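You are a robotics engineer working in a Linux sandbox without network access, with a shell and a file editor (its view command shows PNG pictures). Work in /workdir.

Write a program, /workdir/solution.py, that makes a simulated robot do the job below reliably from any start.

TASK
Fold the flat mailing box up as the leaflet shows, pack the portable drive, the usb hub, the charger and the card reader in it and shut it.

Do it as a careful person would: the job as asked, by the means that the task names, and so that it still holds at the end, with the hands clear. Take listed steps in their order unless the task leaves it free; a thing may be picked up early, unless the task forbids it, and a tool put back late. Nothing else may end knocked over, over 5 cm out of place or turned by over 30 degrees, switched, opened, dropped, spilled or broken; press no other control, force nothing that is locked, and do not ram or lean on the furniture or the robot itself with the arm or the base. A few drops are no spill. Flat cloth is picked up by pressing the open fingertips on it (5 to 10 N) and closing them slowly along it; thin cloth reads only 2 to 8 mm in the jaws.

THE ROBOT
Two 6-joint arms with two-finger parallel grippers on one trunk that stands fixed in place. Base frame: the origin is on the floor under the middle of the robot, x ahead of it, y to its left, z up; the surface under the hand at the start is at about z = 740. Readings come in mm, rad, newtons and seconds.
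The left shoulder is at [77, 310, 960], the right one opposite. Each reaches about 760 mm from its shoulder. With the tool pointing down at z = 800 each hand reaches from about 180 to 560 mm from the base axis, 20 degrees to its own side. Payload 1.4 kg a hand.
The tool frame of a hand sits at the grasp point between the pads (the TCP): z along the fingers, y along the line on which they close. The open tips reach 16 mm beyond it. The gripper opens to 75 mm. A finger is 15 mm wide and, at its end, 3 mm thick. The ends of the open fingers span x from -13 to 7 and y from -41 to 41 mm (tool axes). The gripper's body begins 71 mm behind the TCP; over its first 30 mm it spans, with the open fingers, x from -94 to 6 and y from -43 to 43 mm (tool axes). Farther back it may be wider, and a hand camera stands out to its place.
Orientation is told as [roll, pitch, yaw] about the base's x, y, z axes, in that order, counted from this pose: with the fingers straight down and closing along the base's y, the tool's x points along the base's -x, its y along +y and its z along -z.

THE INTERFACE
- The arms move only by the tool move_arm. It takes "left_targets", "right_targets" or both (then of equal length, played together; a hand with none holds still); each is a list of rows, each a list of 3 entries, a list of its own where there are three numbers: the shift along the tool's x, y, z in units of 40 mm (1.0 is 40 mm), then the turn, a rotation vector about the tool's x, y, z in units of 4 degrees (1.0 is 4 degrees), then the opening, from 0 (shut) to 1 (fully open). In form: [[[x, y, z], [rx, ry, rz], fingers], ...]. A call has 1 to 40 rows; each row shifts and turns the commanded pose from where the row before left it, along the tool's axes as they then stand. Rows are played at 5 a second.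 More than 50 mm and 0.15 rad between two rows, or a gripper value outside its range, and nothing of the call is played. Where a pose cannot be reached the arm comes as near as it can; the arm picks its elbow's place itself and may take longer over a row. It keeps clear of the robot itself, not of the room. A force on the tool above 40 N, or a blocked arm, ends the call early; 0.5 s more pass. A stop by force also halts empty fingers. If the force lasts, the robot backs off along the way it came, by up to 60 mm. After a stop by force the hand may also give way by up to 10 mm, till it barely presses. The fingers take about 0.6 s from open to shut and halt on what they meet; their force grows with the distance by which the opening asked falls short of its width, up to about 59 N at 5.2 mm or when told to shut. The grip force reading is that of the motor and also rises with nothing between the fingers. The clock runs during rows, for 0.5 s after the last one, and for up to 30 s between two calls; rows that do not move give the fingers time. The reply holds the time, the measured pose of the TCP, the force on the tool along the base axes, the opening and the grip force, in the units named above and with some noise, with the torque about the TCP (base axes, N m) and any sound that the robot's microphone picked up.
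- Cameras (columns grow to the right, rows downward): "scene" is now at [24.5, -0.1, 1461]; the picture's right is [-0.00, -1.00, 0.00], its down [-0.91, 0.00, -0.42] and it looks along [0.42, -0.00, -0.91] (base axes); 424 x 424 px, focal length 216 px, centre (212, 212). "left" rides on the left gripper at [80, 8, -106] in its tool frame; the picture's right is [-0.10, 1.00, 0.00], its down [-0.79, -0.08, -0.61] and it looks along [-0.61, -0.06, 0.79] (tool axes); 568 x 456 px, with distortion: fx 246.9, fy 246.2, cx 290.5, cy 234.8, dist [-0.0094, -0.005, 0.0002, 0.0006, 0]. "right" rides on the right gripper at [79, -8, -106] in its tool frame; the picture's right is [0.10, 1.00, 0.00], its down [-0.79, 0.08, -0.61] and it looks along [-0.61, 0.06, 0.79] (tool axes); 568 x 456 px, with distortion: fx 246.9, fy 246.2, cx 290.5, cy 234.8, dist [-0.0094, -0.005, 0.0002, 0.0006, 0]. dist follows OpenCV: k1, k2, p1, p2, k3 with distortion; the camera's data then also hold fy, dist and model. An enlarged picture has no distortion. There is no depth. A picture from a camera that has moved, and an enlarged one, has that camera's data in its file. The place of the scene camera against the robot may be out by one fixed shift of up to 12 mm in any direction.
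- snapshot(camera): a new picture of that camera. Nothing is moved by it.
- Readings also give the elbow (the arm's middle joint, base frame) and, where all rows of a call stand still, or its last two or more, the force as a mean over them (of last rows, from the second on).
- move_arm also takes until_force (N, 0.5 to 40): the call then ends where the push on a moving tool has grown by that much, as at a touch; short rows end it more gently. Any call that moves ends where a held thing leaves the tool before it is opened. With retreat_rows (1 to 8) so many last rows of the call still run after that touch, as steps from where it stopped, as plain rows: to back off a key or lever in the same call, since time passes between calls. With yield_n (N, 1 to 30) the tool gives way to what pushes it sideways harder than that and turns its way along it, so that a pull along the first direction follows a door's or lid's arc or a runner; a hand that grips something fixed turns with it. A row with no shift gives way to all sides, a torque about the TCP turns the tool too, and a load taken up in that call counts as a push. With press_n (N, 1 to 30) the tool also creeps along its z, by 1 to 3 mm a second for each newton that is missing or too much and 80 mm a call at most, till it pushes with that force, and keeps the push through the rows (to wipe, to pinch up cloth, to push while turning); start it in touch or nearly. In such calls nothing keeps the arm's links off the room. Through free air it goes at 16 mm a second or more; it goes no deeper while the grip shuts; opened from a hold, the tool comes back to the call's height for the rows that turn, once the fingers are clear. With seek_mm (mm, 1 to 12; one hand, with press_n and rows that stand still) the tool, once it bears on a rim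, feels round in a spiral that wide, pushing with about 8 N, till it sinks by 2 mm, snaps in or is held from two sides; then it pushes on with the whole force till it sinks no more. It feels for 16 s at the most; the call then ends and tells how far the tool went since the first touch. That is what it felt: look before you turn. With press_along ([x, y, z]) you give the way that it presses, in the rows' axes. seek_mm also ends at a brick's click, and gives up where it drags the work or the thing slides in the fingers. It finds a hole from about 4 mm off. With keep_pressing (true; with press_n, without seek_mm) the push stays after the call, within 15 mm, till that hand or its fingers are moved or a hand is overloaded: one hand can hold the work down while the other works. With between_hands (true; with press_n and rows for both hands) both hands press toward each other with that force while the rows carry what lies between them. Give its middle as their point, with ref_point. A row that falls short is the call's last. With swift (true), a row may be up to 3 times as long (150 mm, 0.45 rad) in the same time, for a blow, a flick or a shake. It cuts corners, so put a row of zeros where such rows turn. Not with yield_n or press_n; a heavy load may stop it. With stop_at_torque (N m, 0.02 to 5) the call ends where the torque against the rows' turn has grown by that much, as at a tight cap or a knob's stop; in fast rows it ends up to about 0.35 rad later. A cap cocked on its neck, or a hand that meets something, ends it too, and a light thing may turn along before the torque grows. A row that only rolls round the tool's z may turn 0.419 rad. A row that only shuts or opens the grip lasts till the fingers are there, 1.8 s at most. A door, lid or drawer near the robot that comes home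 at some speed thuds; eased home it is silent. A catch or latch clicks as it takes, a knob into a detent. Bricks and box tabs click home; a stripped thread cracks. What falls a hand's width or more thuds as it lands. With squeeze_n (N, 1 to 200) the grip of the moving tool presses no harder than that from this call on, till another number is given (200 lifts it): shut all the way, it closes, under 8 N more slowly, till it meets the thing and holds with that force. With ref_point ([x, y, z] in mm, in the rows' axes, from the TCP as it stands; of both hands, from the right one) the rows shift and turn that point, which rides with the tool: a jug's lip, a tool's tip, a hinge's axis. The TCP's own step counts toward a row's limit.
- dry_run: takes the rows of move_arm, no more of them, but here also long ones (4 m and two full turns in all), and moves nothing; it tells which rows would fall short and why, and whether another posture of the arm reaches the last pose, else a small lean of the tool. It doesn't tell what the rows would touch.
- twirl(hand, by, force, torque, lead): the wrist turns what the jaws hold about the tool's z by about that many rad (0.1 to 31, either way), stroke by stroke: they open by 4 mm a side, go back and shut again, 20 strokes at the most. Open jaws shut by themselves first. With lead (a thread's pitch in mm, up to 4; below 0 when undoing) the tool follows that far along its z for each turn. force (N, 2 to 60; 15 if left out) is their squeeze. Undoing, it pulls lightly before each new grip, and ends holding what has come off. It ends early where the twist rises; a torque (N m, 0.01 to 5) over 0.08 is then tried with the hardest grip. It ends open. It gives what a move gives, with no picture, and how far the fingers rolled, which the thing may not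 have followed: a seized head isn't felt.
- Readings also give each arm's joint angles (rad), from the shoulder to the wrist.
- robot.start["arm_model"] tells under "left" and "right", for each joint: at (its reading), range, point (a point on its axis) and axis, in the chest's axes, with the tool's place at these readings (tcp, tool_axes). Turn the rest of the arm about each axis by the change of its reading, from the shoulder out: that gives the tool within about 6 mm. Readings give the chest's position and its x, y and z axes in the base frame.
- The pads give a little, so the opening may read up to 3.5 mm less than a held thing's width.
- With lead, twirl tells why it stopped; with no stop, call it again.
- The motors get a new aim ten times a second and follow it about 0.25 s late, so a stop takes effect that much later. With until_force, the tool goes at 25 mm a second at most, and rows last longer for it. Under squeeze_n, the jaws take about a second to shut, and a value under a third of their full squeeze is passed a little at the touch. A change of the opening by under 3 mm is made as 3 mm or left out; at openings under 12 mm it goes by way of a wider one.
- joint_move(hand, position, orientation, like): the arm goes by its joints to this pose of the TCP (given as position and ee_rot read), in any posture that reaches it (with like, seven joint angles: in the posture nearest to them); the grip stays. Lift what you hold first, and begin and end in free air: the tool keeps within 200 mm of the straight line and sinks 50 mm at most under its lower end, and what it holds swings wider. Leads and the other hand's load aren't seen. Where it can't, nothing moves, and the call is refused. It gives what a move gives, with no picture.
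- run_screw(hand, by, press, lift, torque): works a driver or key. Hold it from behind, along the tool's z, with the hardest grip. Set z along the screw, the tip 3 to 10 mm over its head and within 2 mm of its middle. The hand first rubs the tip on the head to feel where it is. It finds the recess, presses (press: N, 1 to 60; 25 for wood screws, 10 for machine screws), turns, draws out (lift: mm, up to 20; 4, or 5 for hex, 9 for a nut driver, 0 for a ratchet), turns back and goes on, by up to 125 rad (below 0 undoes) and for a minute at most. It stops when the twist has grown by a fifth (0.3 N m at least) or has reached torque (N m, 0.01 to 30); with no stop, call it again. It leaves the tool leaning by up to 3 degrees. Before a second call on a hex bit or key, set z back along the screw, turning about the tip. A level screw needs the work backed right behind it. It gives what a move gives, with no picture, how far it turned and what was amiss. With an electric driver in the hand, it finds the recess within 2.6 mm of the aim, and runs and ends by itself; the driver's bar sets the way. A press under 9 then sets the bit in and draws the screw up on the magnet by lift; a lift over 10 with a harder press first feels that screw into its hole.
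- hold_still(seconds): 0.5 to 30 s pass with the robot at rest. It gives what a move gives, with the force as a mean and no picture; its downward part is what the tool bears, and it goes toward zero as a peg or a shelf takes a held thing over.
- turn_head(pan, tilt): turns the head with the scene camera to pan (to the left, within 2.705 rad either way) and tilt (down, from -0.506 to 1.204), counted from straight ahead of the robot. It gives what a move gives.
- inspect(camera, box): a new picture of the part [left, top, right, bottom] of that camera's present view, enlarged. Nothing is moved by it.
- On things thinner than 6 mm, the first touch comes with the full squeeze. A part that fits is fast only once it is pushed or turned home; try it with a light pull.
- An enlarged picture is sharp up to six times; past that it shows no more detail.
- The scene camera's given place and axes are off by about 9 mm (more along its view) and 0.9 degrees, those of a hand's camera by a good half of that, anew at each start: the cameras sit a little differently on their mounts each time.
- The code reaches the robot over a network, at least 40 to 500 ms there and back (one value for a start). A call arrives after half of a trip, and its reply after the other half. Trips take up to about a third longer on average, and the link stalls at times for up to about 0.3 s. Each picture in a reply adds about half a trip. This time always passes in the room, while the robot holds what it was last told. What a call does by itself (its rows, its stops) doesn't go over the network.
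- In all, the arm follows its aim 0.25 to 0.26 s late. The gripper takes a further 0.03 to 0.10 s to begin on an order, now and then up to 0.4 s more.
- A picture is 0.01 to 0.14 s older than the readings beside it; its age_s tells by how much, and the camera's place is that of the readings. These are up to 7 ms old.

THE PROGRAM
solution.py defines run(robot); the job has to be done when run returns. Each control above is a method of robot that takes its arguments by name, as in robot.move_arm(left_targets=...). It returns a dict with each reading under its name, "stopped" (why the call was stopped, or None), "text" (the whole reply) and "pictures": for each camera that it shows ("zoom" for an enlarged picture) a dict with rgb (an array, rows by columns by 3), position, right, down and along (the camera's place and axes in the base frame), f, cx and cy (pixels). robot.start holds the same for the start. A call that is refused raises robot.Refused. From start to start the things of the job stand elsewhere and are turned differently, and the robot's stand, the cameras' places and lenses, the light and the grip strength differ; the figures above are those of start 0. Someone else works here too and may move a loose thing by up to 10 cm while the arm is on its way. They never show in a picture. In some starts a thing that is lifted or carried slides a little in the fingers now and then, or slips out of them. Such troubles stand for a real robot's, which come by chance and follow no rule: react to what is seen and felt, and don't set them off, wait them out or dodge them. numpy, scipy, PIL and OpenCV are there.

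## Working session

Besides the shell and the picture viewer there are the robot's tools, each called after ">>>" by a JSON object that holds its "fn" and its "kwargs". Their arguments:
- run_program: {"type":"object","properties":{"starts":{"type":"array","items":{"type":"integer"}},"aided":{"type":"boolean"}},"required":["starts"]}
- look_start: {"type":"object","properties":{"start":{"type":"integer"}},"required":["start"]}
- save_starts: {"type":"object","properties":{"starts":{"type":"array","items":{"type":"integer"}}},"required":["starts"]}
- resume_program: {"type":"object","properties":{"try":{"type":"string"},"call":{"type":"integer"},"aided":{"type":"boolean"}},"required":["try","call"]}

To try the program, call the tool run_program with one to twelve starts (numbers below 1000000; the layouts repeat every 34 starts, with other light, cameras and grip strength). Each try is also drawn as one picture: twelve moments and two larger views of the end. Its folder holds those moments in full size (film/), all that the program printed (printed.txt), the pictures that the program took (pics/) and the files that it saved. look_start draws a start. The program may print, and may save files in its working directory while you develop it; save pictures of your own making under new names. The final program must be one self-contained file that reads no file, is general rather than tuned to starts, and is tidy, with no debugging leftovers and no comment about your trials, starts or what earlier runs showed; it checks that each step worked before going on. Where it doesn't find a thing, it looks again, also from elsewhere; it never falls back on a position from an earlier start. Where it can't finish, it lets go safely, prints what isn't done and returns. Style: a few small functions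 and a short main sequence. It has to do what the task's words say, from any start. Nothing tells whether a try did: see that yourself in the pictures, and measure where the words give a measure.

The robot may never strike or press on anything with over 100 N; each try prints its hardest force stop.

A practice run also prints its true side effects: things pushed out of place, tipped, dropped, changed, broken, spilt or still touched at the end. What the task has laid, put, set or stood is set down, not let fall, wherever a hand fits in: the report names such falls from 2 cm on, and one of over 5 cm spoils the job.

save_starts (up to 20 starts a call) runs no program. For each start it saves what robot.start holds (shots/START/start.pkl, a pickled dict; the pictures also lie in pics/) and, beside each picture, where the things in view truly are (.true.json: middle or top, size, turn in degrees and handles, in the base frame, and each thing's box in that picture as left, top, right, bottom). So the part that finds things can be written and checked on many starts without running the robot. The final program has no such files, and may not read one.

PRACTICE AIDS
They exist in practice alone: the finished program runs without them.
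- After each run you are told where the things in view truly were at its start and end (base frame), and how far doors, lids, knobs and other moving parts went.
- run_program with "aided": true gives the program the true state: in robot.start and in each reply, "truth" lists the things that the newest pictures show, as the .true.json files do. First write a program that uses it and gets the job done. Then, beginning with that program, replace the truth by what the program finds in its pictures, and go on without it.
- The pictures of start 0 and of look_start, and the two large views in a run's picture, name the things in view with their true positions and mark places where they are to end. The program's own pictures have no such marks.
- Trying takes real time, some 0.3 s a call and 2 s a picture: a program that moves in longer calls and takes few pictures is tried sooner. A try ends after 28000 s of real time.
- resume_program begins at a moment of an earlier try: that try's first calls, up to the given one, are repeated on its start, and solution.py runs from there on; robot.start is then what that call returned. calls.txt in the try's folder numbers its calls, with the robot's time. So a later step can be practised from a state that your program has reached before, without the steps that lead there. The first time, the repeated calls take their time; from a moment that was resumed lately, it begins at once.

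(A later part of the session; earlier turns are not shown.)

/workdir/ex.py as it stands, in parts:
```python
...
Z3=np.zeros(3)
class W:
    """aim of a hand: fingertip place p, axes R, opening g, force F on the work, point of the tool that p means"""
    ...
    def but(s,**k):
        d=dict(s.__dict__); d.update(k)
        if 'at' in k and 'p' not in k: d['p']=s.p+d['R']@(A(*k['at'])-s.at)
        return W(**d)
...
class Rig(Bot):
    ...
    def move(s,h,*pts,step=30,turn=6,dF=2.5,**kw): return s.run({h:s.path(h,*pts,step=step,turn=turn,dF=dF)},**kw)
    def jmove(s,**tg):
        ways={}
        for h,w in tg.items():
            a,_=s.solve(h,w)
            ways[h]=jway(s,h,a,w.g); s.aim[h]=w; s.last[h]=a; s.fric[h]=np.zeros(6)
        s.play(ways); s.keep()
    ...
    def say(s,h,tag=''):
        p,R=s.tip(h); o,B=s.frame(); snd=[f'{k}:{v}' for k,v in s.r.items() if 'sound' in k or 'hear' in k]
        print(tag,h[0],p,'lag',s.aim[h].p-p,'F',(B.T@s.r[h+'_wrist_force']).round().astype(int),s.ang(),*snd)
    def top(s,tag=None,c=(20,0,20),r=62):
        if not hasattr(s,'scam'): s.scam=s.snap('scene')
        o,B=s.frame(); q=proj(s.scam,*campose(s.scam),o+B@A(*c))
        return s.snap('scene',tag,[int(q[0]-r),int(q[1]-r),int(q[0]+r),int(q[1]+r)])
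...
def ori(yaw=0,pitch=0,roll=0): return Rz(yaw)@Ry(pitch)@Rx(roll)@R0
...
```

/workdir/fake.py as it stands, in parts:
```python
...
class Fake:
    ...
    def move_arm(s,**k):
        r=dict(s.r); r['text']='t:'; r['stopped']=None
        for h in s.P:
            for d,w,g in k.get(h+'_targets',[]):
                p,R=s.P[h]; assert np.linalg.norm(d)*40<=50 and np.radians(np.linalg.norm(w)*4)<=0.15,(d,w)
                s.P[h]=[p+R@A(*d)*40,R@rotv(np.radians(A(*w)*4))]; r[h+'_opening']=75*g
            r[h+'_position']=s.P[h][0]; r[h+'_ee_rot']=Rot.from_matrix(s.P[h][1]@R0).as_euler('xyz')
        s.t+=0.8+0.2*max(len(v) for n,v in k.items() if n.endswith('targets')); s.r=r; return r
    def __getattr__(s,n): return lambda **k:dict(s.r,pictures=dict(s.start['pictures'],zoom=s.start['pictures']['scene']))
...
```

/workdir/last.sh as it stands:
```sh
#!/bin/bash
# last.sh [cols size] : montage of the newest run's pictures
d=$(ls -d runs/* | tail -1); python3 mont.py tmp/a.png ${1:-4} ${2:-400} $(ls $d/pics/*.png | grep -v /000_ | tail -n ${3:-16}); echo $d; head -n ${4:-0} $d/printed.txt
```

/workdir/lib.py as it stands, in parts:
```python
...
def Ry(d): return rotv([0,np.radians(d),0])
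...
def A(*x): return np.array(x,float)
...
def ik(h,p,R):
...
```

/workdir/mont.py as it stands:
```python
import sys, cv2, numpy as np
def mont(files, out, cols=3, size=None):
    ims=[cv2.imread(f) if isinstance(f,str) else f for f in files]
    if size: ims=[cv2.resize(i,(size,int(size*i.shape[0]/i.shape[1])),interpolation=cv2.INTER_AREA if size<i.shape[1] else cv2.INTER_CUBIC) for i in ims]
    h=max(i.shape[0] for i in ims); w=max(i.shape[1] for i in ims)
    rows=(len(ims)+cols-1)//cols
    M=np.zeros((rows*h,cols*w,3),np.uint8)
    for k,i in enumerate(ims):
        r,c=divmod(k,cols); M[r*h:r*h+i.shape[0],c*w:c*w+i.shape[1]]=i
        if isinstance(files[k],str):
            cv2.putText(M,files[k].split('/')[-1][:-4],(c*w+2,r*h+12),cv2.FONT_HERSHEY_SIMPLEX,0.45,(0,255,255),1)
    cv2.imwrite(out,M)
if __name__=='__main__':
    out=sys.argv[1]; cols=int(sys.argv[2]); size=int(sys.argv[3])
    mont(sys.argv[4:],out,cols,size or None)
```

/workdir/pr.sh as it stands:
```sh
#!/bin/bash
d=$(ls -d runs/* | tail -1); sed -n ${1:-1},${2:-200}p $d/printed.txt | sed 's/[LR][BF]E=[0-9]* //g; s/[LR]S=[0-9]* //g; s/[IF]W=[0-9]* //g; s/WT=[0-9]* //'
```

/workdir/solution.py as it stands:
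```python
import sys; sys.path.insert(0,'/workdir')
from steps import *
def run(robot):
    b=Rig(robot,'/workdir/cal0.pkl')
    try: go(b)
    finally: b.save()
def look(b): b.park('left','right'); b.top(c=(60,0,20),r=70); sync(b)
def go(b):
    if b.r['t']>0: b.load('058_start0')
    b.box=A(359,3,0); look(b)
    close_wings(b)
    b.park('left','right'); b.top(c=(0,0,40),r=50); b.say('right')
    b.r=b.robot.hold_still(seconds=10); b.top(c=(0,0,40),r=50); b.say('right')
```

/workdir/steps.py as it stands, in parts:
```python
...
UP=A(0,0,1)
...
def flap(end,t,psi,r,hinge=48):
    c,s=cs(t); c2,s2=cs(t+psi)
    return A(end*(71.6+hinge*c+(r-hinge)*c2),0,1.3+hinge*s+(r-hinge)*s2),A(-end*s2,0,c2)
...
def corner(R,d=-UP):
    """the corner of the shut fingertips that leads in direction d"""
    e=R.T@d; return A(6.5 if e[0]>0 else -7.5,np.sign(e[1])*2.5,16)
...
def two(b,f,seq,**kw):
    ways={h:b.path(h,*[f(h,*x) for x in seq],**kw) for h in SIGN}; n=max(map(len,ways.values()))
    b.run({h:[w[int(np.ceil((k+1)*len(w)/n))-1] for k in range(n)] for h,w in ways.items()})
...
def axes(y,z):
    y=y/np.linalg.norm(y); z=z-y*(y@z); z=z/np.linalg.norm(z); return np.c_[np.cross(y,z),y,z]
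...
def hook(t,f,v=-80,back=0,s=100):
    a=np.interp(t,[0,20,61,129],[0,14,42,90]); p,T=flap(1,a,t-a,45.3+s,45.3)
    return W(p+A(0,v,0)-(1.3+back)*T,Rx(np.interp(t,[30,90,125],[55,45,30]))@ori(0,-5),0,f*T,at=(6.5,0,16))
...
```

>>> {"fn": "resume_program", "kwargs": {"try": "058_start0", "call": 308, "aided": true}}

```text
start 0: the program ran to its end; ended at 668 s after 28 calls; force stops 0; side effects: none; picture: runs/061_start0/film.png
truly, at the start (base frame, mm): flat mailing box middle [350.0, -32.0, 741.0], turned -90.0 degrees; portable drive middle [295.0, 263.0, 748.0], turned -107.0 degrees; flat mailing box inside top [352.0, -32.0, 743.0], turned -90.0 degrees; usb hub middle [529.0, 177.0, 749.0], turned -27.0 degrees; charger middle [278.0, -281.0, 750.0], turned 28.0 degrees; card reader middle [498.0, -258.0, 748.0], turned -143.0 degrees; key brush middle [245.0, 445.0, 781.0], turned -90.0 degrees; lens pen middle [245.0, 505.0, 773.0], turned -90.0 degrees; flat mailing box right side middle [350.0, -156.0, 741.0], turned to 0.0 degrees (shut 90.0, open 0.0); flat mailing box right front ear middle [253.0, -156.0, 741.0], turned to -0.0 degrees (shut 90.0, open 0.0); air bulb middle [245.0, 385.0, 784.0], turned -90.0 degrees; flat mailing box front wall middle [256.0, -32.0, 741.0], turned to -0.0 degrees (shut 90.0, open 0.0); flat mailing box wall top middle [230.0, -32.0, 741.0], turned to -0.0 degrees (shut 90.0, open 0.0); flat mailing box inner wall middle [205.0, -32.0, 741.0], turned to 0.0 degrees (shut 90.0, open 0.0); flat mailing box right back ear middle [444.0, -156.0, 741.0], turned to 0.0 degrees (shut 90.0, open 0.0); flat mailing box back wall middle [445.0, -32.0, 741.0], turned to -0.0 degrees (shut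 90.0, open 0.0)
truly, at the end (base frame, mm): flat mailing box middle [230.0, 79.0, 741.0], turned -137.0 degrees; portable drive middle [295.0, 263.0, 748.0], turned -107.0 degrees; flat mailing box inside top [231.0, 78.0, 743.0], turned -137.0 degrees; usb hub middle [529.0, 177.0, 749.0], turned -27.0 degrees; charger middle [278.0, -281.0, 750.0], turned 28.0 degrees; card reader middle [498.0, -258.0, 748.0], turned -143.0 degrees; key brush middle [245.0, 445.0, 781.0], turned -90.0 degrees; air bulb middle [245.0, 385.0, 784.0], turned -90.0 degrees; lens pen middle [245.0, 505.0, 773.0], turned -90.0 degrees; purple cloth middle [446.0, 296.0, 760.0], its own corners [[392.0, 222.0, 742.0], [460.0, 269.0, 741.0], [571.0, 291.0, 741.0], [341.0, 377.0, 741.0]], 31% lying open; kit tray middle [426.0, 540.0, 753.0], turned -90.0 degrees; flat mailing box right lid wing middle [230.0, -79.0, 844.0], turned to 51.3 degrees (shut 90.0, open 0.0); flat mailing box left side middle [304.0, 148.0, 764.0], turned to 91.6 degrees (shut 90.0, open 0.0); flat mailing box wall top middle [183.0, 130.0, 787.0], turned to 89.9 degrees (shut 90.0, open 0.0); flat mailing box front wall middle [181.0, 132.0, 764.0], turned to 89.4 degrees (shut 90.0, open 0.0); flat mailing box inner wall middle [186.0, 127.0, 764.0], turned to 89.2 degrees (shut 90.0, open 0.0)
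truly, parts that move: flat mailing box right side turns from 90 (shut) to 0 (open) degrees: 0 at the start, 0 to 89.3 on the way, 89.3 at the end; flat mailing box right front ear turns from 90 (shut) to 0 (open) degrees: -0 at the start, -0 to 90 on the way, 90 at the end; flat mailing box front wall turns from 90 (shut) to 0 (open) degrees: -0 at the start, -0 to 90.5 on the way, 89.4 at the end; flat mailing box wall top turns from 90 (shut) to 0 (open) degrees: -0 at the start, -0 to 90.1 on the way, 89.9 at the end; flat mailing box inner wall turns from 90 (shut) to 0 (open) degrees: 0 at the start, 0 to 89.2 on the way, 89.2 at the end; flat mailing box right back ear turns from 90 (shut) to 0 (open) degrees: 0 at the start, 0 to 91.8 on the way, 91.4 at the end; flat mailing box back wall turns from 90 (shut) to 0 (open) degrees: -0 at the start, -0 to 74.9 on the way, 47.1 at the end; flat mailing box left side turns from 90 (shut) to 0 (open) degrees: 91.7 at the start, 91.6 to 91.7 on the way, 91.6 at the end
8,3,741 y0 t0
115 r [ 31.6 -63.3 134.9] lag [ 6.7 -0.   2.2] F [ 2 -1  0] FW=90 LLW=47 LS=92 L=30 LF=80 RBE=92 RFE=90 RLW=51 RS=89 WT=90 | 338,2,741 y0 t0
128 r [  4.9 -60.4 124.2] lag [6.7 0.4 2. ] F [2 1 1] FW=90 LLW=47 LS=92 L=42 LF=80 RBE=92 RFE=90 RLW=51 RS=89 WT=90 | 338,2,741 y0 t0
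there l [ -5.6 128.1 103.8] lag [ 0.7 -0.1  3.1] F [2 0 0] BW=54 FW=89 LBE=92 LLW=47 LS=92 L=22 LF=80 RBE=92 RLW=51 WT=90 | 249,34,741 y-35 t0
there r [  -4.6 -128.   107.3] lag [-0.4 -0.  -0.5] F [2 0 0] BW=47 FW=89 LBE=92 LLW=47 LS=92 L=21 LF=80 RBE=92 RLW=51 WT=90 | 248,39,741 y-33 t0
sq l [ -9.   70.1 109.5] lag [ 1.4 22.5 -5.4] F [0 1 0] BW=50 FW=89 LBE=92 LLW=47 LS=92 L=21 LF=74 RBE=91 RLW=51 WT=90 | 237,68,742 y-41 t0
 r [ -6.5 -70.2 110.5] lag [ -1.1 -22.4  -6.4] F [ 0 -1  1] BW=50 FW=89 LBE=92 LLW=47 LS=92 L=21 LF=74 RBE=91 RLW=51 WT=90 | 237,68,742 y-41 t0
138 l [-21.3  70.3  97.3] lag [ 6.4 22.3 -4.8] F [-1  0 -1] BW=51 FW=89 LBE=92 LLW=47 LS=92 L=21 LF=73 RBE=91 RLW=51 WT=90 | 233,72,741 y-44 t0
 r [-18.5 -70.6 100.2] lag [  3.7 -22.   -7.7] F [1 1 0] BW=51 FW=89 LBE=92 LLW=47 LS=92 L=21 LF=73 RBE=91 RLW=51 WT=90 | 233,72,741 y-44 t0
146 l [-24.9  70.6  87.4] lag [ 4.5 22.  -7.4] F [-1  0  0] BW=51 FW=89 LBE=92 LLW=47 LS=92 L=22 LF=73 RBE=91 RLW=51 WT=90 | 231,73,741 y-44 t0
 r [-23.3 -72.3  88.2] lag [  2.9 -20.3  -8.1] F [1 0 1] BW=51 FW=89 LBE=92 LLW=47 LS=92 L=22 LF=73 RBE=91 RLW=51 WT=90 | 231,73,741 y-44 t0
153 l [-28.   71.7  74. ] lag [ 4.2 20.9 -5.4] F [-1  0  0] BW=51 FW=89 LBE=92 LLW=47 LS=92 L=22 LF=73 RBE=91 RLW=51 WT=90 | 231,74,741 y-45 t0
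 r [-25.6 -72.7  74.4] lag [  1.8 -19.9  -5.8] F [0 0 0] BW=51 FW=89 LBE=92 LLW=47 LS=92 L=22 LF=73 RBE=91 RLW=51 WT=90 | 231,74,741 y-45 t0
158 l [-24.9  69.9  68.6] lag [-0.4 22.7 -8.4] F [ 0 -1  0] BW=48 FW=89 LBE=92 LLW=45 LS=92 L=22 LF=73 RBE=91 RLW=51 WT=90 | 230,79,741 y-47 t0
 r [-26.6 -73.6  66.1] lag [  1.2 -19.   -5.9] F [0 1 0] BW=48 FW=89 LBE=92 LLW=45 LS=92 L=22 LF=73 RBE=91 RLW=51 WT=90 | 230,79,741 y-47 t0
rel l [-30.  116.3  58. ] lag [ 4.6 -1.3  2.2] F [ 1 -1  1] BW=47 IW=89 LBE=92 LLW=45 LS=92 L=21 LF=73 RBE=91 RLW=51 WT=90 | 230,79,741 y-47 t0
rel l [ -9.7 124.7 101.7] lag [1.2 0.3 0.2] F [-1  1 -1] BW=47 IW=89 LBE=92 LLW=45 LS=92 L=21 LF=73 RBE=91 RLW=51 WT=90 | 230,79,741 y-47 t0
 r [ -84.6 -389.7  228.8] lag [0. 0. 0.] F [1 0 0] FW=89 IW=89 LS=92 RLW=51 WT=90 | 230,79,741 y-47 t0
 r [ -84.5 -389.9  229.2] lag [-0.1  0.2 -0.4] F [1 0 0] FW=89 IW=89 LS=92 RLW=51 WT=90 | 230,79,741 y-47 t0
```

```bash
cd /workdir; ./last.sh 3 424 6; ./pr.sh 1 6
```

```text
runs/061_start0
hold l [-72.9  34.4  44.1] lag [ 4.9 -9.4  2.9] F [-3  3 15] BW=42 LF=80 RLW=51 | 337,3,741 y0 t0
behind r [179.5 -77.7  94.5] lag [ 2.5 -2.3 -0. ] F [ 4  0 -1] BW=42 L=19 LF=80 RLW=51 | 338,3,741 y0 t0
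80 r [116.8 -79.4 135.8] lag [ 2.5 -0.6  0.5] F [2 0 1] BW=59 L=22 LF=80 RLW=51 | 338,3,741 y0 t0
100 r [ 65.5 -73.3 141.7] lag [ 5.9 -0.   0.7] F [ 2  0 -1] BW=75 L=27 LF=80 RLW=51 | 338,3,741 y0 t0
115 r [ 31.6 -63.3 134.9] lag [ 6.7 -0.   2.2] F [ 2 -1  0] LLW=47 L=30 LF=80 RLW=51 | 338,2,741 y0 t0
128 r [  4.9 -60.4 124.2] lag [6.7 0.4 2. ] F [2 1 1] LLW=47 L=42 LF=80 RLW=51 | 338,2,741 y0 t0
```

View /workdir/tmp/a.png

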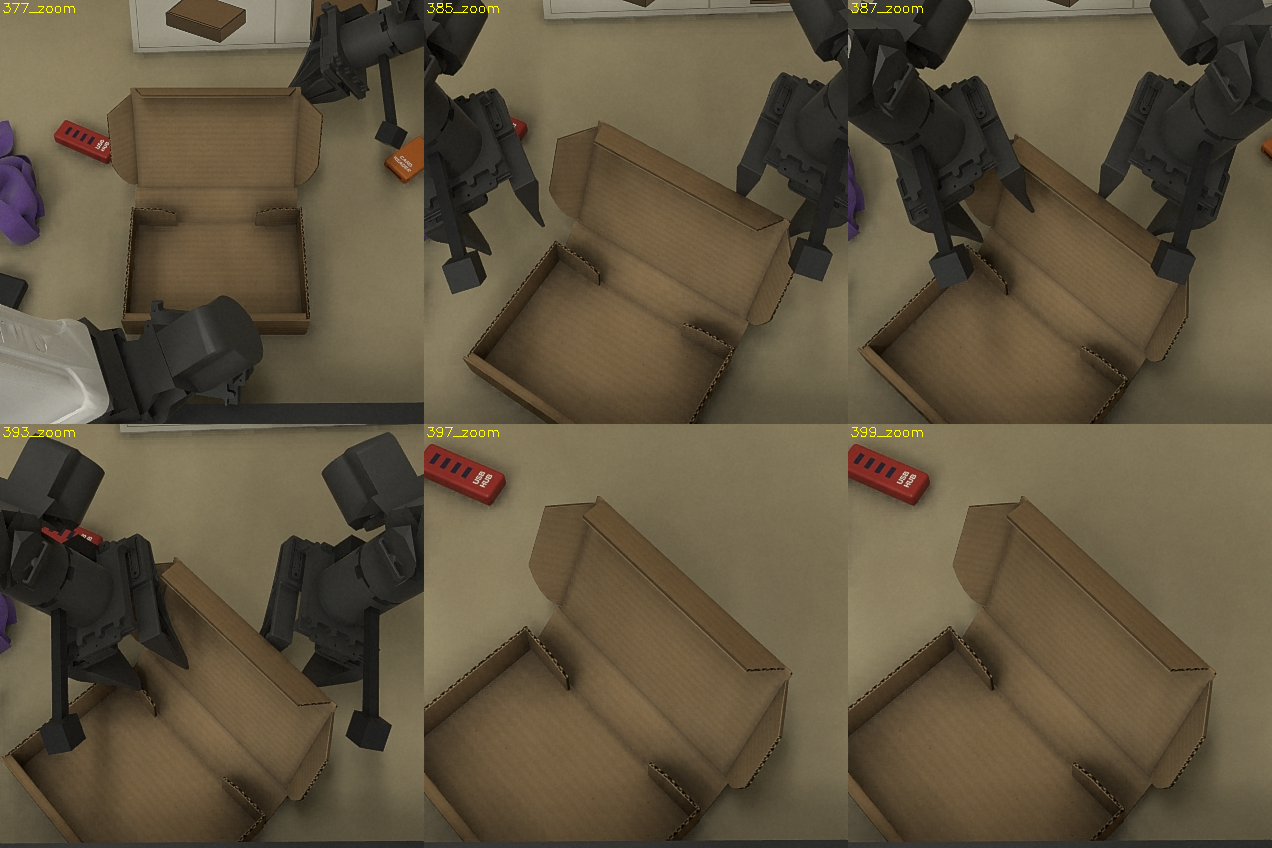

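```bash
cd /workdir; cat >> steps.py <<'E'
def vee(h,t,v,w,N=0,F=Z3,up=0,s=105,vi=51,g=None):
    sg=SIGN[h]; a=np.interp(t,[0,20,61,129],[0,14,42,90]); p,T=flap(1,a,t-a,45.3+s,45.3); V=A(0,sg,0); D=(v-vi)*V+w*T
    g=min(75,np.linalg.norm(D)) if g is None else g
    return W(p-T*(1.3+up)+V*(vi-0.8*N),axes(sg*D,-UP),g/75,A(*F)-N*V,at=(6.5,-sg*g/2,16))
def close_wings(b,t0=45):
    h,o='right','left'
    hR=Ry(-35)@ori(-90,-22); H=W((-68,20,75),hR,0,at=corner(hR)); w=hook(t0,0,-150)
    b.jmove(left=H,right=w.but(p=w.p+A(0,-20,30))); b.move(o,H.p-20*UP,dict(p=H.p-28*UP,F=-10*UP),step=10,dF=4); b.say(o,'hold')
    b.move(h,w,hook(t0,0)); b.say(h,'behind')
    b.move(h,*[hook(k,np.interp(k,[60,128],[0,1.6]),-80,np.interp(k,[60,95],[8,0])) for k in (60,70,80,90,100)],step=12); b.say(h,100)
    b.move(h,vee(h,112,126,0,0,(-1.2,0,-0.7),g=0),vee(h,120,126,0,0,(-1.2,0,-1.2),g=0),step=12); b.say(h,120)
    b.move(h,*[vee(h,120,126,0,0,(-1.2,0,-1.2),g=g) for g in (15,30,45,60,75)]); b.say(h,'open')
    b.move(h,vee(h,127,124,14,0,(-1,0,-1.8)),vee(h,134,122,24,0,(-0.7,0,-2.6)),step=6); b.say(h,134); b.top(c=(30,0,80),r=60)
    b.move(o,dict(F=Z3),H.p+A(-3,10,-12),dF=5); b.say(h,'alone')
    b.move(o,A(-70,120,80),vee(o,134,122,24,up=20).but(p=A(-40,140,160)),vee(o,134,122,24,up=20),vee(o,134,122,24,up=2),dF=5); b.say(o,'there'); b.say(h); b.top(c=(30,0,80),r=60)
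    F=(-0.4,0,-1.4)
    two(b,vee,[(134,118,24,0,F),(134,108,24,2.5,F),(134,97,24,5.5,F)],step=3,dF=1); b.say('left','sq'); b.say('right'); b.top(c=(30,0,80),r=60)
    for t in (140,147,153,158):
        two(b,vee,[(t,97,24,5.5,(-0.5,0,-2))],step=6,dF=1); b.say('left',t); b.say('right')
    b.top(c=(30,0,60),r=60)
    two(b,vee,[(158,104,24,0,F),(158,115,24,0,F)],dF=2); b.say('left','rel')
    two(b,vee,[(158,115,24,0,Z3,10),(158,115,24,0,Z3,45)],dF=2,step=10); b.say('left','rel')
E
cat > gaps.py <<'E'
"""offline: smallest arm gap along solution.py"""
import fake_lib
E
rm gaps.py; python3 - <<'E'
s=open('/workdir/fake.py').read()
s=s.replace("            r[h+'_position']=s.P[h][0]","            r[h+'_position']=s.P[h][0]")
s=s.replace("        s.t+=0.8","        import coll; print('%.0f'%coll.gap(ik('left',*s.P['left'])[0],ik('right',*s.P['right'])[0]),end=' ')\n        s.t+=0.8")
open('/workdir/fake.py','w').write(s)
E
python3 fake.py
```

```text
518 264 300 228 168 92 125 102 72 144 93 103 106 107 108 150 150 518 ok 44.000000000000014
```

>>> {"fn": "resume_program", "kwargs": {"try": "058_start0", "call": 308, "aided": true}}

```text
start 0: the program ran to its end; ended at 669 s after 27 calls; force stops 0; side effects: none; picture: runs/062_start0/film.png
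truly, at the start (base frame, mm): flat mailing box middle [350.0, -32.0, 741.0], turned -90.0 degrees; portable drive middle [295.0, 263.0, 748.0], turned -107.0 degrees; flat mailing box inside top [352.0, -32.0, 743.0], turned -90.0 degrees; usb hub middle [529.0, 177.0, 749.0], turned -27.0 degrees; charger middle [278.0, -281.0, 750.0], turned 28.0 degrees; card reader middle [498.0, -258.0, 748.0], turned -143.0 degrees; key brush middle [245.0, 445.0, 781.0], turned -90.0 degrees; lens pen middle [245.0, 505.0, 773.0], turned -90.0 degrees; flat mailing box right side middle [350.0, -156.0, 741.0], turned to 0.0 degrees (shut 90.0, open 0.0); flat mailing box right front ear middle [253.0, -156.0, 741.0], turned to -0.0 degrees (shut 90.0, open 0.0); air bulb middle [245.0, 385.0, 784.0], turned -90.0 degrees; flat mailing box front wall middle [256.0, -32.0, 741.0], turned to -0.0 degrees (shut 90.0, open 0.0); flat mailing box wall top middle [230.0, -32.0, 741.0], turned to -0.0 degrees (shut 90.0, open 0.0); flat mailing box inner wall middle [205.0, -32.0, 741.0], turned to 0.0 degrees (shut 90.0, open 0.0); flat mailing box right back ear middle [444.0, -156.0, 741.0], turned to 0.0 degrees (shut 90.0, open 0.0); flat mailing box back wall middle [445.0, -32.0, 741.0], turned to -0.0 degrees (shut 90.0, open 0.0)
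truly, at the end (base frame, mm): flat mailing box middle [209.0, 57.0, 741.0], turned -143.0 degrees; portable drive middle [295.0, 263.0, 748.0], turned -107.0 degrees; flat mailing box inside top [210.0, 56.0, 743.0], turned -143.0 degrees; usb hub middle [529.0, 177.0, 749.0], turned -27.0 degrees; charger middle [278.0, -281.0, 750.0], turned 28.0 degrees; card reader middle [498.0, -258.0, 748.0], turned -143.0 degrees; key brush middle [245.0, 445.0, 781.0], turned -90.0 degrees; air bulb middle [245.0, 385.0, 784.0], turned -90.0 degrees; lens pen middle [245.0, 505.0, 773.0], turned -90.0 degrees; purple cloth middle [446.0, 296.0, 760.0], its own corners [[392.0, 222.0, 742.0], [460.0, 269.0, 741.0], [571.0, 291.0, 741.0], [341.0, 377.0, 741.0]], 31% lying open; flat mailing box right lid wing middle [192.0, -98.0, 845.0], turned to 51.3 degrees (shut 90.0, open 0.0); kit tray middle [426.0, 540.0, 753.0], turned -90.0 degrees; flat mailing box lid flap middle [288.0, -47.0, 909.0], turned to 80.3 degrees (shut 90.0, open 0.0); flat mailing box wall top middle [168.0, 111.0, 787.0], turned to 89.9 degrees (shut 90.0, open 0.0); flat mailing box left side middle [289.0, 118.0, 764.0], turned to 91.6 degrees (shut 90.0, open 0.0); flat mailing box front wall middle [166.0, 114.0, 764.0], turned to 89.4 degrees (shut 90.0, open 0.0)
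truly, parts that move: flat mailing box right side turns from 90 (shut) to 0 (open) degrees: 0 at the start, 0 to 89.3 on the way, 89.3 at the end; flat mailing box right front ear turns from 90 (shut) to 0 (open) degrees: -0 at the start, -0 to 90 on the way, 90 at the end; flat mailing box front wall turns from 90 (shut) to 0 (open) degrees: -0 at the start, -0 to 90.6 on the way, 89.4 at the end; flat mailing box wall top turns from 90 (shut) to 0 (open) degrees: -0 at the start, -0 to 90.1 on the way, 89.9 at the end; flat mailing box inner wall turns from 90 (shut) to 0 (open) degrees: 0 at the start, 0 to 89.2 on the way, 89.2 at the end; flat mailing box right back ear turns from 90 (shut) to 0 (open) degrees: 0 at the start, 0 to 91.8 on the way, 91.5 at the end; flat mailing box back wall turns from 90 (shut) to 0 (open) degrees: -0 at the start, -0 to 74.7 on the way, 48 at the end; flat mailing box left side turns from 90 (shut) to 0 (open) degrees: 91.7 at the start, 91.6 to 91.7 on the way, 91.6 at the end
 338,2,741 y0 t0
134 r [ -0.2 -54.5 119. ] lag [-0.2  3.5  4. ] F [2 1 1] FW=90 LLW=47 LS=92 L=46 LF=80 RBE=92 RFE=90 RLW=51 RS=89 WT=90 | 338,2,741 y0 t0
alone r [ -2.7 -56.  118.6] lag [2.3 5.  4.4] F [1 0 2] BW=55 FW=89 LBE=92 LLW=47 LS=92 L=24 LF=80 RBE=92 RLW=51 WT=90 | 223,22,741 y-51 t0
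there l [  1.6  49.4 123.6] lag [-0.5  1.6  0.8] F [ 2 -2  0] BW=54 FW=89 LBE=92 LLW=47 LS=92 L=24 LF=80 RBE=92 RLW=51 WT=90 | 221,23,741 y-50 t0
 r [ -3.6 -56.1 118.4] lag [3.2 5.1 4.6] F [1 0 1] BW=54 FW=89 LBE=92 LLW=47 LS=92 L=24 LF=80 RBE=92 RLW=51 WT=90 | 221,23,741 y-50 t0
sq l [ -1.8  24.5 130.4] lag [ 1.4 22.1 -7.4] F [ 1 -1  0] BW=54 FW=89 LBE=92 LLW=46 LS=92 L=23 LF=80 RBE=92 RLW=51 WT=90 | 215,36,741 y-44 t0
 r [ -1.8 -25.4 132.7] lag [  1.4 -21.2  -9.6] F [1 0 0] BW=54 FW=89 LBE=92 LLW=46 LS=92 L=23 LF=80 RBE=92 RLW=51 WT=90 | 215,36,741 y-44 t0
140 l [ -8.2  27.6 122.3] lag [ 0.2 19.  -7.2] F [ 1 -2  0] BW=54 FW=89 LBE=92 LLW=45 LS=92 L=24 LF=80 RBE=92 RLW=51 WT=90 | 214,38,742 y-44 t0
 r [ -9.5 -28.8 123.4] lag [  1.5 -17.8  -8.3] F [2 0 0] BW=54 FW=89 LBE=92 LLW=45 LS=92 L=24 LF=80 RBE=92 RLW=51 WT=90 | 214,38,742 y-44 t0
147 l [-16.9  28.8 112.3] lag [ 1.1 17.8 -7.4] F [1 0 1] BW=54 FW=89 LBE=92 LLW=43 LS=92 L=24 LF=80 RBE=92 RLW=51 WT=90 | 212,41,741 y-46 t0
 r [-17.6 -30.2 111.8] lag [  1.9 -16.4  -6.9] F [0 0 0] BW=54 FW=89 LBE=92 LLW=43 LS=92 L=24 LF=80 RBE=92 RLW=51 WT=90 | 212,41,741 y-46 t0
153 l [-21.9  29.1 103. ] lag [ 0.5 17.5 -7.6] F [ 0 -1  0] BW=52 FW=89 LBE=92 LLW=41 LS=92 L=24 LF=80 RBE=92 RLW=51 WT=90 | 210,48,741 y-48 t0
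 r [-22.6 -31.4 101.7] lag [  1.2 -15.2  -6.3] F [0 1 0] BW=52 FW=89 LBE=92 LLW=41 LS=92 L=24 LF=80 RBE=92 RLW=51 WT=90 | 210,48,741 y-48 t0
158 l [-26.1  30.8  92.2] lag [ 0.9 15.8 -5. ] F [-1  0  0] BW=52 FW=89 LBE=92 LLW=41 LS=92 L=24 LF=80 RBE=92 RLW=51 WT=90 | 209,51,741 y-50 t0
 r [-25.9 -31.5  93.8] lag [  0.6 -15.1  -6.7] F [ 1 -1  0] BW=52 FW=89 LBE=92 LLW=41 LS=92 L=24 LF=80 RBE=92 RLW=51 WT=90 | 209,51,741 y-50 t0
rel l [-28.7  54.3  80.8] lag [ 3.4 -3.3  6.3] F [0 1 0] BW=48 IW=89 LBE=92 LLW=40 LS=92 L=22 LF=80 RBE=92 RLW=51 WT=90 | 209,57,741 y-53 t0
rel l [ -7.6  50.4 128.3] lag [-0.8  0.6  0.5] F [ 0  0 -1] BW=48 IW=89 LBE=92 LLW=40 LS=92 L=22 LF=80 RBE=92 RLW=51 WT=90 | 209,57,741 y-53 t0
 r [ -85.3 -388.5  226.2] lag [0. 0. 0.] F [1 0 0] FW=89 LS=92 LF=80 RLW=51 WT=90 | 209,57,741 y-53 t0
 r [ -85.  -389.   226.6] lag [-0.3  0.5 -0.4] F [ 0 -1  0] FW=89 LS=92 LF=80 RLW=51 WT=90 | 209,57,741 y-53 t0
```

```bash
cd /workdir; ./last.sh 3 424 6; ./pr.sh 1 10
```

```text
runs/062_start0
hold l [-71.3  28.7  45.1] lag [ 3.3 -8.7  1.9] F [-3  3 15] BW=42 LF=80 RLW=51 | 337,3,741 y0 t0
behind r [179.4 -77.2  93.6] lag [ 2.7 -2.8  0.8] F [ 3 -1 -2] BW=42 L=19 LF=80 RLW=51 | 338,3,741 y0 t0
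100 r [ 67.2 -80.2 141.1] lag [4.2 0.2 1.3] F [2 1 0] BW=75 L=26 LF=80 RLW=51 | 338,3,741 y0 t0
120 r [ 21.7 -51.6 135.9] lag [3.5 0.6 2. ] F [2 1 0] LLW=47 L=31 LF=80 RLW=51 | 338,2,741 y0 t0
open r [ 21.6 -52.1 134.6] lag [3.6 1.1 3.3] F [2 0 1] LLW=47 L=32 LF=80 RLW=51 | 338,2,741 y0 t0
134 r [ -0.2 -54.5 119. ] lag [-0.2  3.5  4. ] F [2 1 1] LLW=47 L=46 LF=80 RLW=51 | 338,2,741 y0 t0
alone r [ -2.7 -56.  118.6] lag [2.3 5.  4.4] F [1 0 2] BW=55 LLW=47 L=24 LF=80 RLW=51 | 223,22,741 y-51 t0
there l [  1.6  49.4 123.6] lag [-0.5  1.6  0.8] F [ 2 -2  0] BW=54 LLW=47 L=24 LF=80 RLW=51 | 221,23,741 y-50 t0
 r [ -3.6 -56.1 118.4] lag [3.2 5.1 4.6] F [1 0 1] BW=54 LLW=47 L=24 LF=80 RLW=51 | 221,23,741 y-50 t0
sq l [ -1.8  24.5 130.4] lag [ 1.4 22.1 -7.4] F [ 1 -1  0] BW=54 LLW=46 L=23 LF=80 RLW=51 | 215,36,741 y-44 t0
```

View /workdir/tmp/a.png

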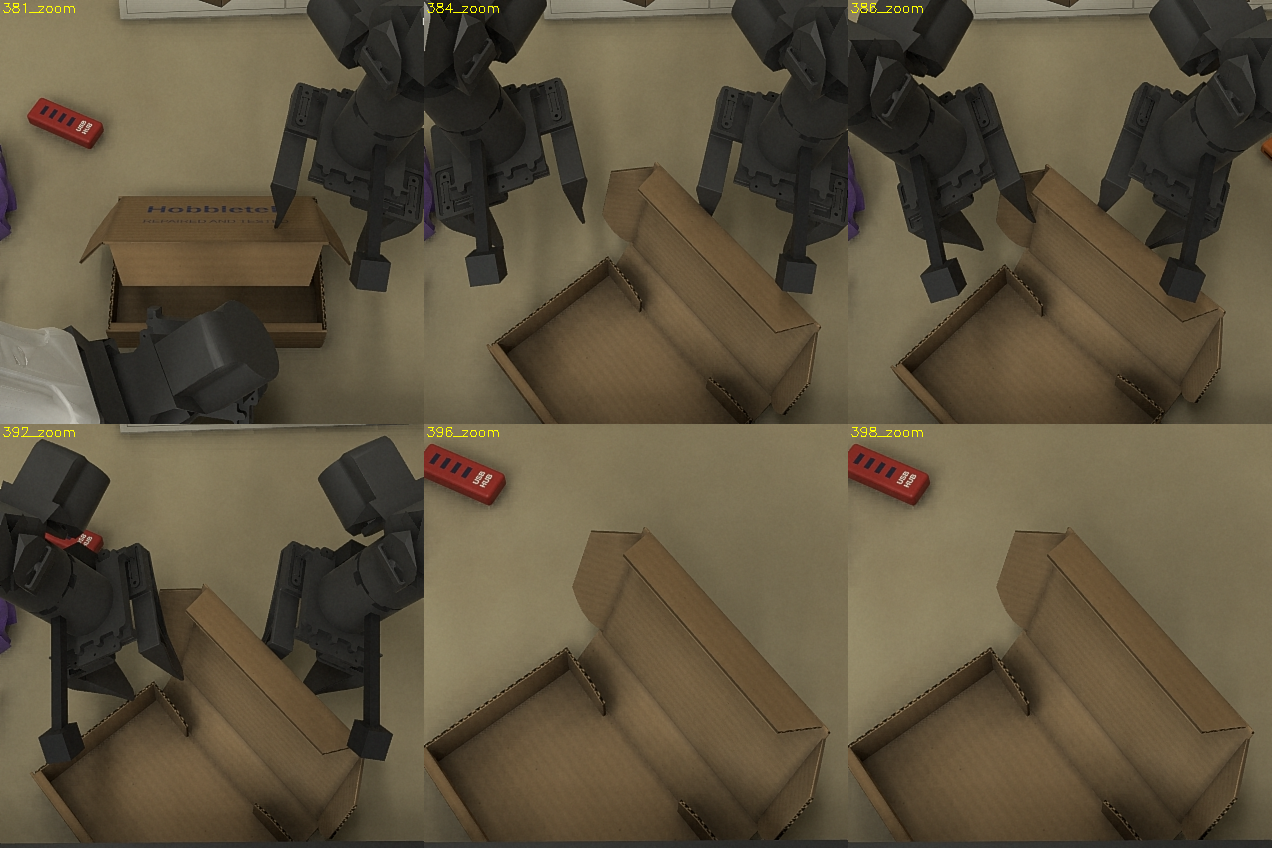

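```bash
cd /workdir; ls; wc -l *.py; cat lib.py
```

```text
__pycache__
cal.py
cal0.pkl
cal9.pkl
coll.py
dev.py
ex.py
fake.py
last.sh
lib.py
mont.py
pics
pr.sh
runs
shots
solution.py
start0
steps.py
t1.py
t2.py
t3.py
t4.py
t5.py
t6.py
t7.py
t8.py
tmp
vis.py
   95 cal.py
   19 coll.py
   22 dev.py
  115 ex.py
   22 fake.py
   78 lib.py
   15 mont.py
   13 solution.py
  346 steps.py
   22 t1.py
   39 t2.py
   35 t3.py
    6 t4.py
   14 t5.py
    7 t6.py
   11 t7.py
   16 t8.py
   84 vis.py
  959 total
import numpy as np, cv2, pickle
from scipy.spatial.transform import Rotation as Rot
R0=np.diag([-1.,1,-1])
np.set_printoptions(precision=1,suppress=True,linewidth=160)
def rotv(v): return Rot.from_rotvec(v).as_matrix()
def logr(R): return Rot.from_matrix(R).as_rotvec()
def Rx(d): return rotv([np.radians(d),0,0])
def Ry(d): return rotv([0,np.radians(d),0])
def Rz(d): return rotv([0,0,np.radians(d)])
def A(*x): return np.array(x,float)
def readpose(r,h):
    return np.array(r[h+'_position'],float), Rot.from_euler('xyz',r[h+'_ee_rot']).as_matrix()@R0
class Bot:
    def __init__(s,robot):
        s.robot=robot; s.r=robot.start; s.log=[]
        s.cmd={h:list(readpose(s.r,h))+[min(1,s.r[h+'_opening']/75)] for h in ('left','right')}
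    def pose(s,h): return readpose(s.r,h)
    def rows(s,h,way):
        p,R,_=s.cmd[h]; out=[]
        for q,Q,g in way:
            out.append([(R.T@(q-p)/40).tolist(),(np.degrees(logr(R.T@Q))/4).tolist(),float(g)]); p,R=q,Q
        return out
    def play(s,ways,**kw):
        ways={h:[q for a,c in zip([s.cmd[h]]+list(w),w) for q in s.line(h,*c,step=48,turn=8.4,frm=a)] for h,w in ways.items()}
        n=max(len(w) for w in ways.values())
        ways={h:list(w)+[w[-1]]*(n-len(w)) for h,w in ways.items()}
        for i in range(0,n,40):
            s.r=s.robot.move_arm(**{h+'_targets':s.rows(h,w[i:i+40]) for h,w in ways.items()},**kw)
            extra=[l for l in s.r['text'].split('\n') if not l.startswith(('left_','right_','t:','chest','head','stops so far')) and 'joints allow' not in l]
            if extra: print('TEXT',extra)
            if 'out of reach' in s.r['text']: raise RuntimeError('short')
            for h,w in ways.items():
                s.cmd[h]=list(w[i:i+40][-1])
                if s.r['stopped']: s.cmd[h][:2]=s.pose(h)
            if s.r['stopped']: raise RuntimeError(s.r['stopped'])
        return s.r
    def line(s,h,p=None,R=None,g=None,step=35,turn=7.5,frm=None):
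        p0,Q0,g0=frm or s.cmd[h]
        p=p0 if p is None else np.asarray(p,float); R=Q0 if R is None else R; g=g0 if g is None else g
        w=logr(Q0.T@R)
        n=max(1,int(np.ceil(max(np.linalg.norm(p-p0)/step,np.degrees(np.linalg.norm(w))/turn))))
        return [(p0+(p-p0)*k/n,Q0@rotv(w*k/n),g) for k in range(1,n+1)]
    def go(s,h,p=None,R=None,g=None,step=35,turn=7.5,**kw):
        return s.play({h:s.line(h,p,R,g,step,turn)},**kw)
    def snap(s,cam,tag=None,box=None):
        r=s.robot.inspect(camera=cam,box=box) if box else s.robot.snapshot(camera=cam)
        pic=r['pictures']['zoom' if box else cam]
        s.truth={t['name'].replace('flat mailing box ',''):t for t in r.get('truth',[])}
        s.log.append(dict(tag=tag,cam=cam,pic=pic,read={k:v for k,v in s.r.items() if k not in('pictures','text','truth')},truth=s.truth,cmd={h:list(v) for h,v in s.cmd.items()}))
        return pic
    def save(s): pickle.dump(s.log,open('log.pkl','wb'))
    def show(s,h,tag=''):
        p,R=s.pose(h); print(tag,h[0],p,'cmd-p',s.cmd[h][0]-p,'dR',np.degrees(logr(s.cmd[h][1]@R.T)),'F',np.array(s.r[h+'_wrist_force']),'o',s.r[h+'_opening'])

# ---------------- kinematics
BASE={'left':A(60,300,960),'right':A(60,-300,960)}
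LO=A(-2.5,-1.536,0.035,-1.536,-1.536,-2.059); HI=A(2.5,2.059,3.054,1.536,1.536,2.059)
def joints(r,h):
    q=r[h+'_joint angles']; s=1 if h=='left' else -1
    return A(-s*q[0],q[1],q[3],q[4],s*(q[5]-np.pi/2),s*q[6])
def fk(h,a,full=False):
    ex,ey,ez=np.eye(3); p=BASE[h].copy(); pts=[p]; axes=[ez]
    R=rotv(ez*a[0])
    for off,ax,ang in (((20,0,0),ey,a[1]),((0,0,264),ey,a[2]-np.pi/2),((245,0,60),ey,a[3]-np.pi/2),((0,0,-74),ex,a[4]),((0,0,0),ez,a[5])):
        p=p+R@off; pts.append(p); axes.append(R@ax); R=R@rotv(ax*ang)
    p=p+R@A(-44,0,-166.3)
    return (p,R@R0,np.array(pts),np.array(axes)) if full else (p,R@R0)
def ik(h,p,R):
    W=p-R@A(44,0,166.3)-BASE[h]
    a1=np.arctan2(W[1],W[0]); M=rotv([0,0,-a1])@R@R0
    a5=np.arcsin(np.clip(-M[1,2],-1,1)); th=np.arctan2(M[0,2],M[2,2]); a6=np.arctan2(M[1,0],M[1,1])
    x=np.hypot(W[0],W[1])-20+74*np.sin(th); z=W[2]+74*np.cos(th)
    d=np.hypot(x,z); L1,L2=264,np.hypot(245,60)
    c=(d*d-L1*L1-L2*L2)/(2*L1*L2); bend=np.arccos(np.clip(c,-1,1))
    a2=np.arctan2(x,z)-np.arctan2(L2*np.sin(bend),L1+L2*np.cos(bend))
    a3=bend+np.arctan2(60,245)
    a=A(a1,a2,a3,th-a2-a3+np.pi,a5,a6)
    return a,min((a-LO).min(),(HI-a).min(),bend-0.25 if c<1 else -0.25-(c-1))
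```

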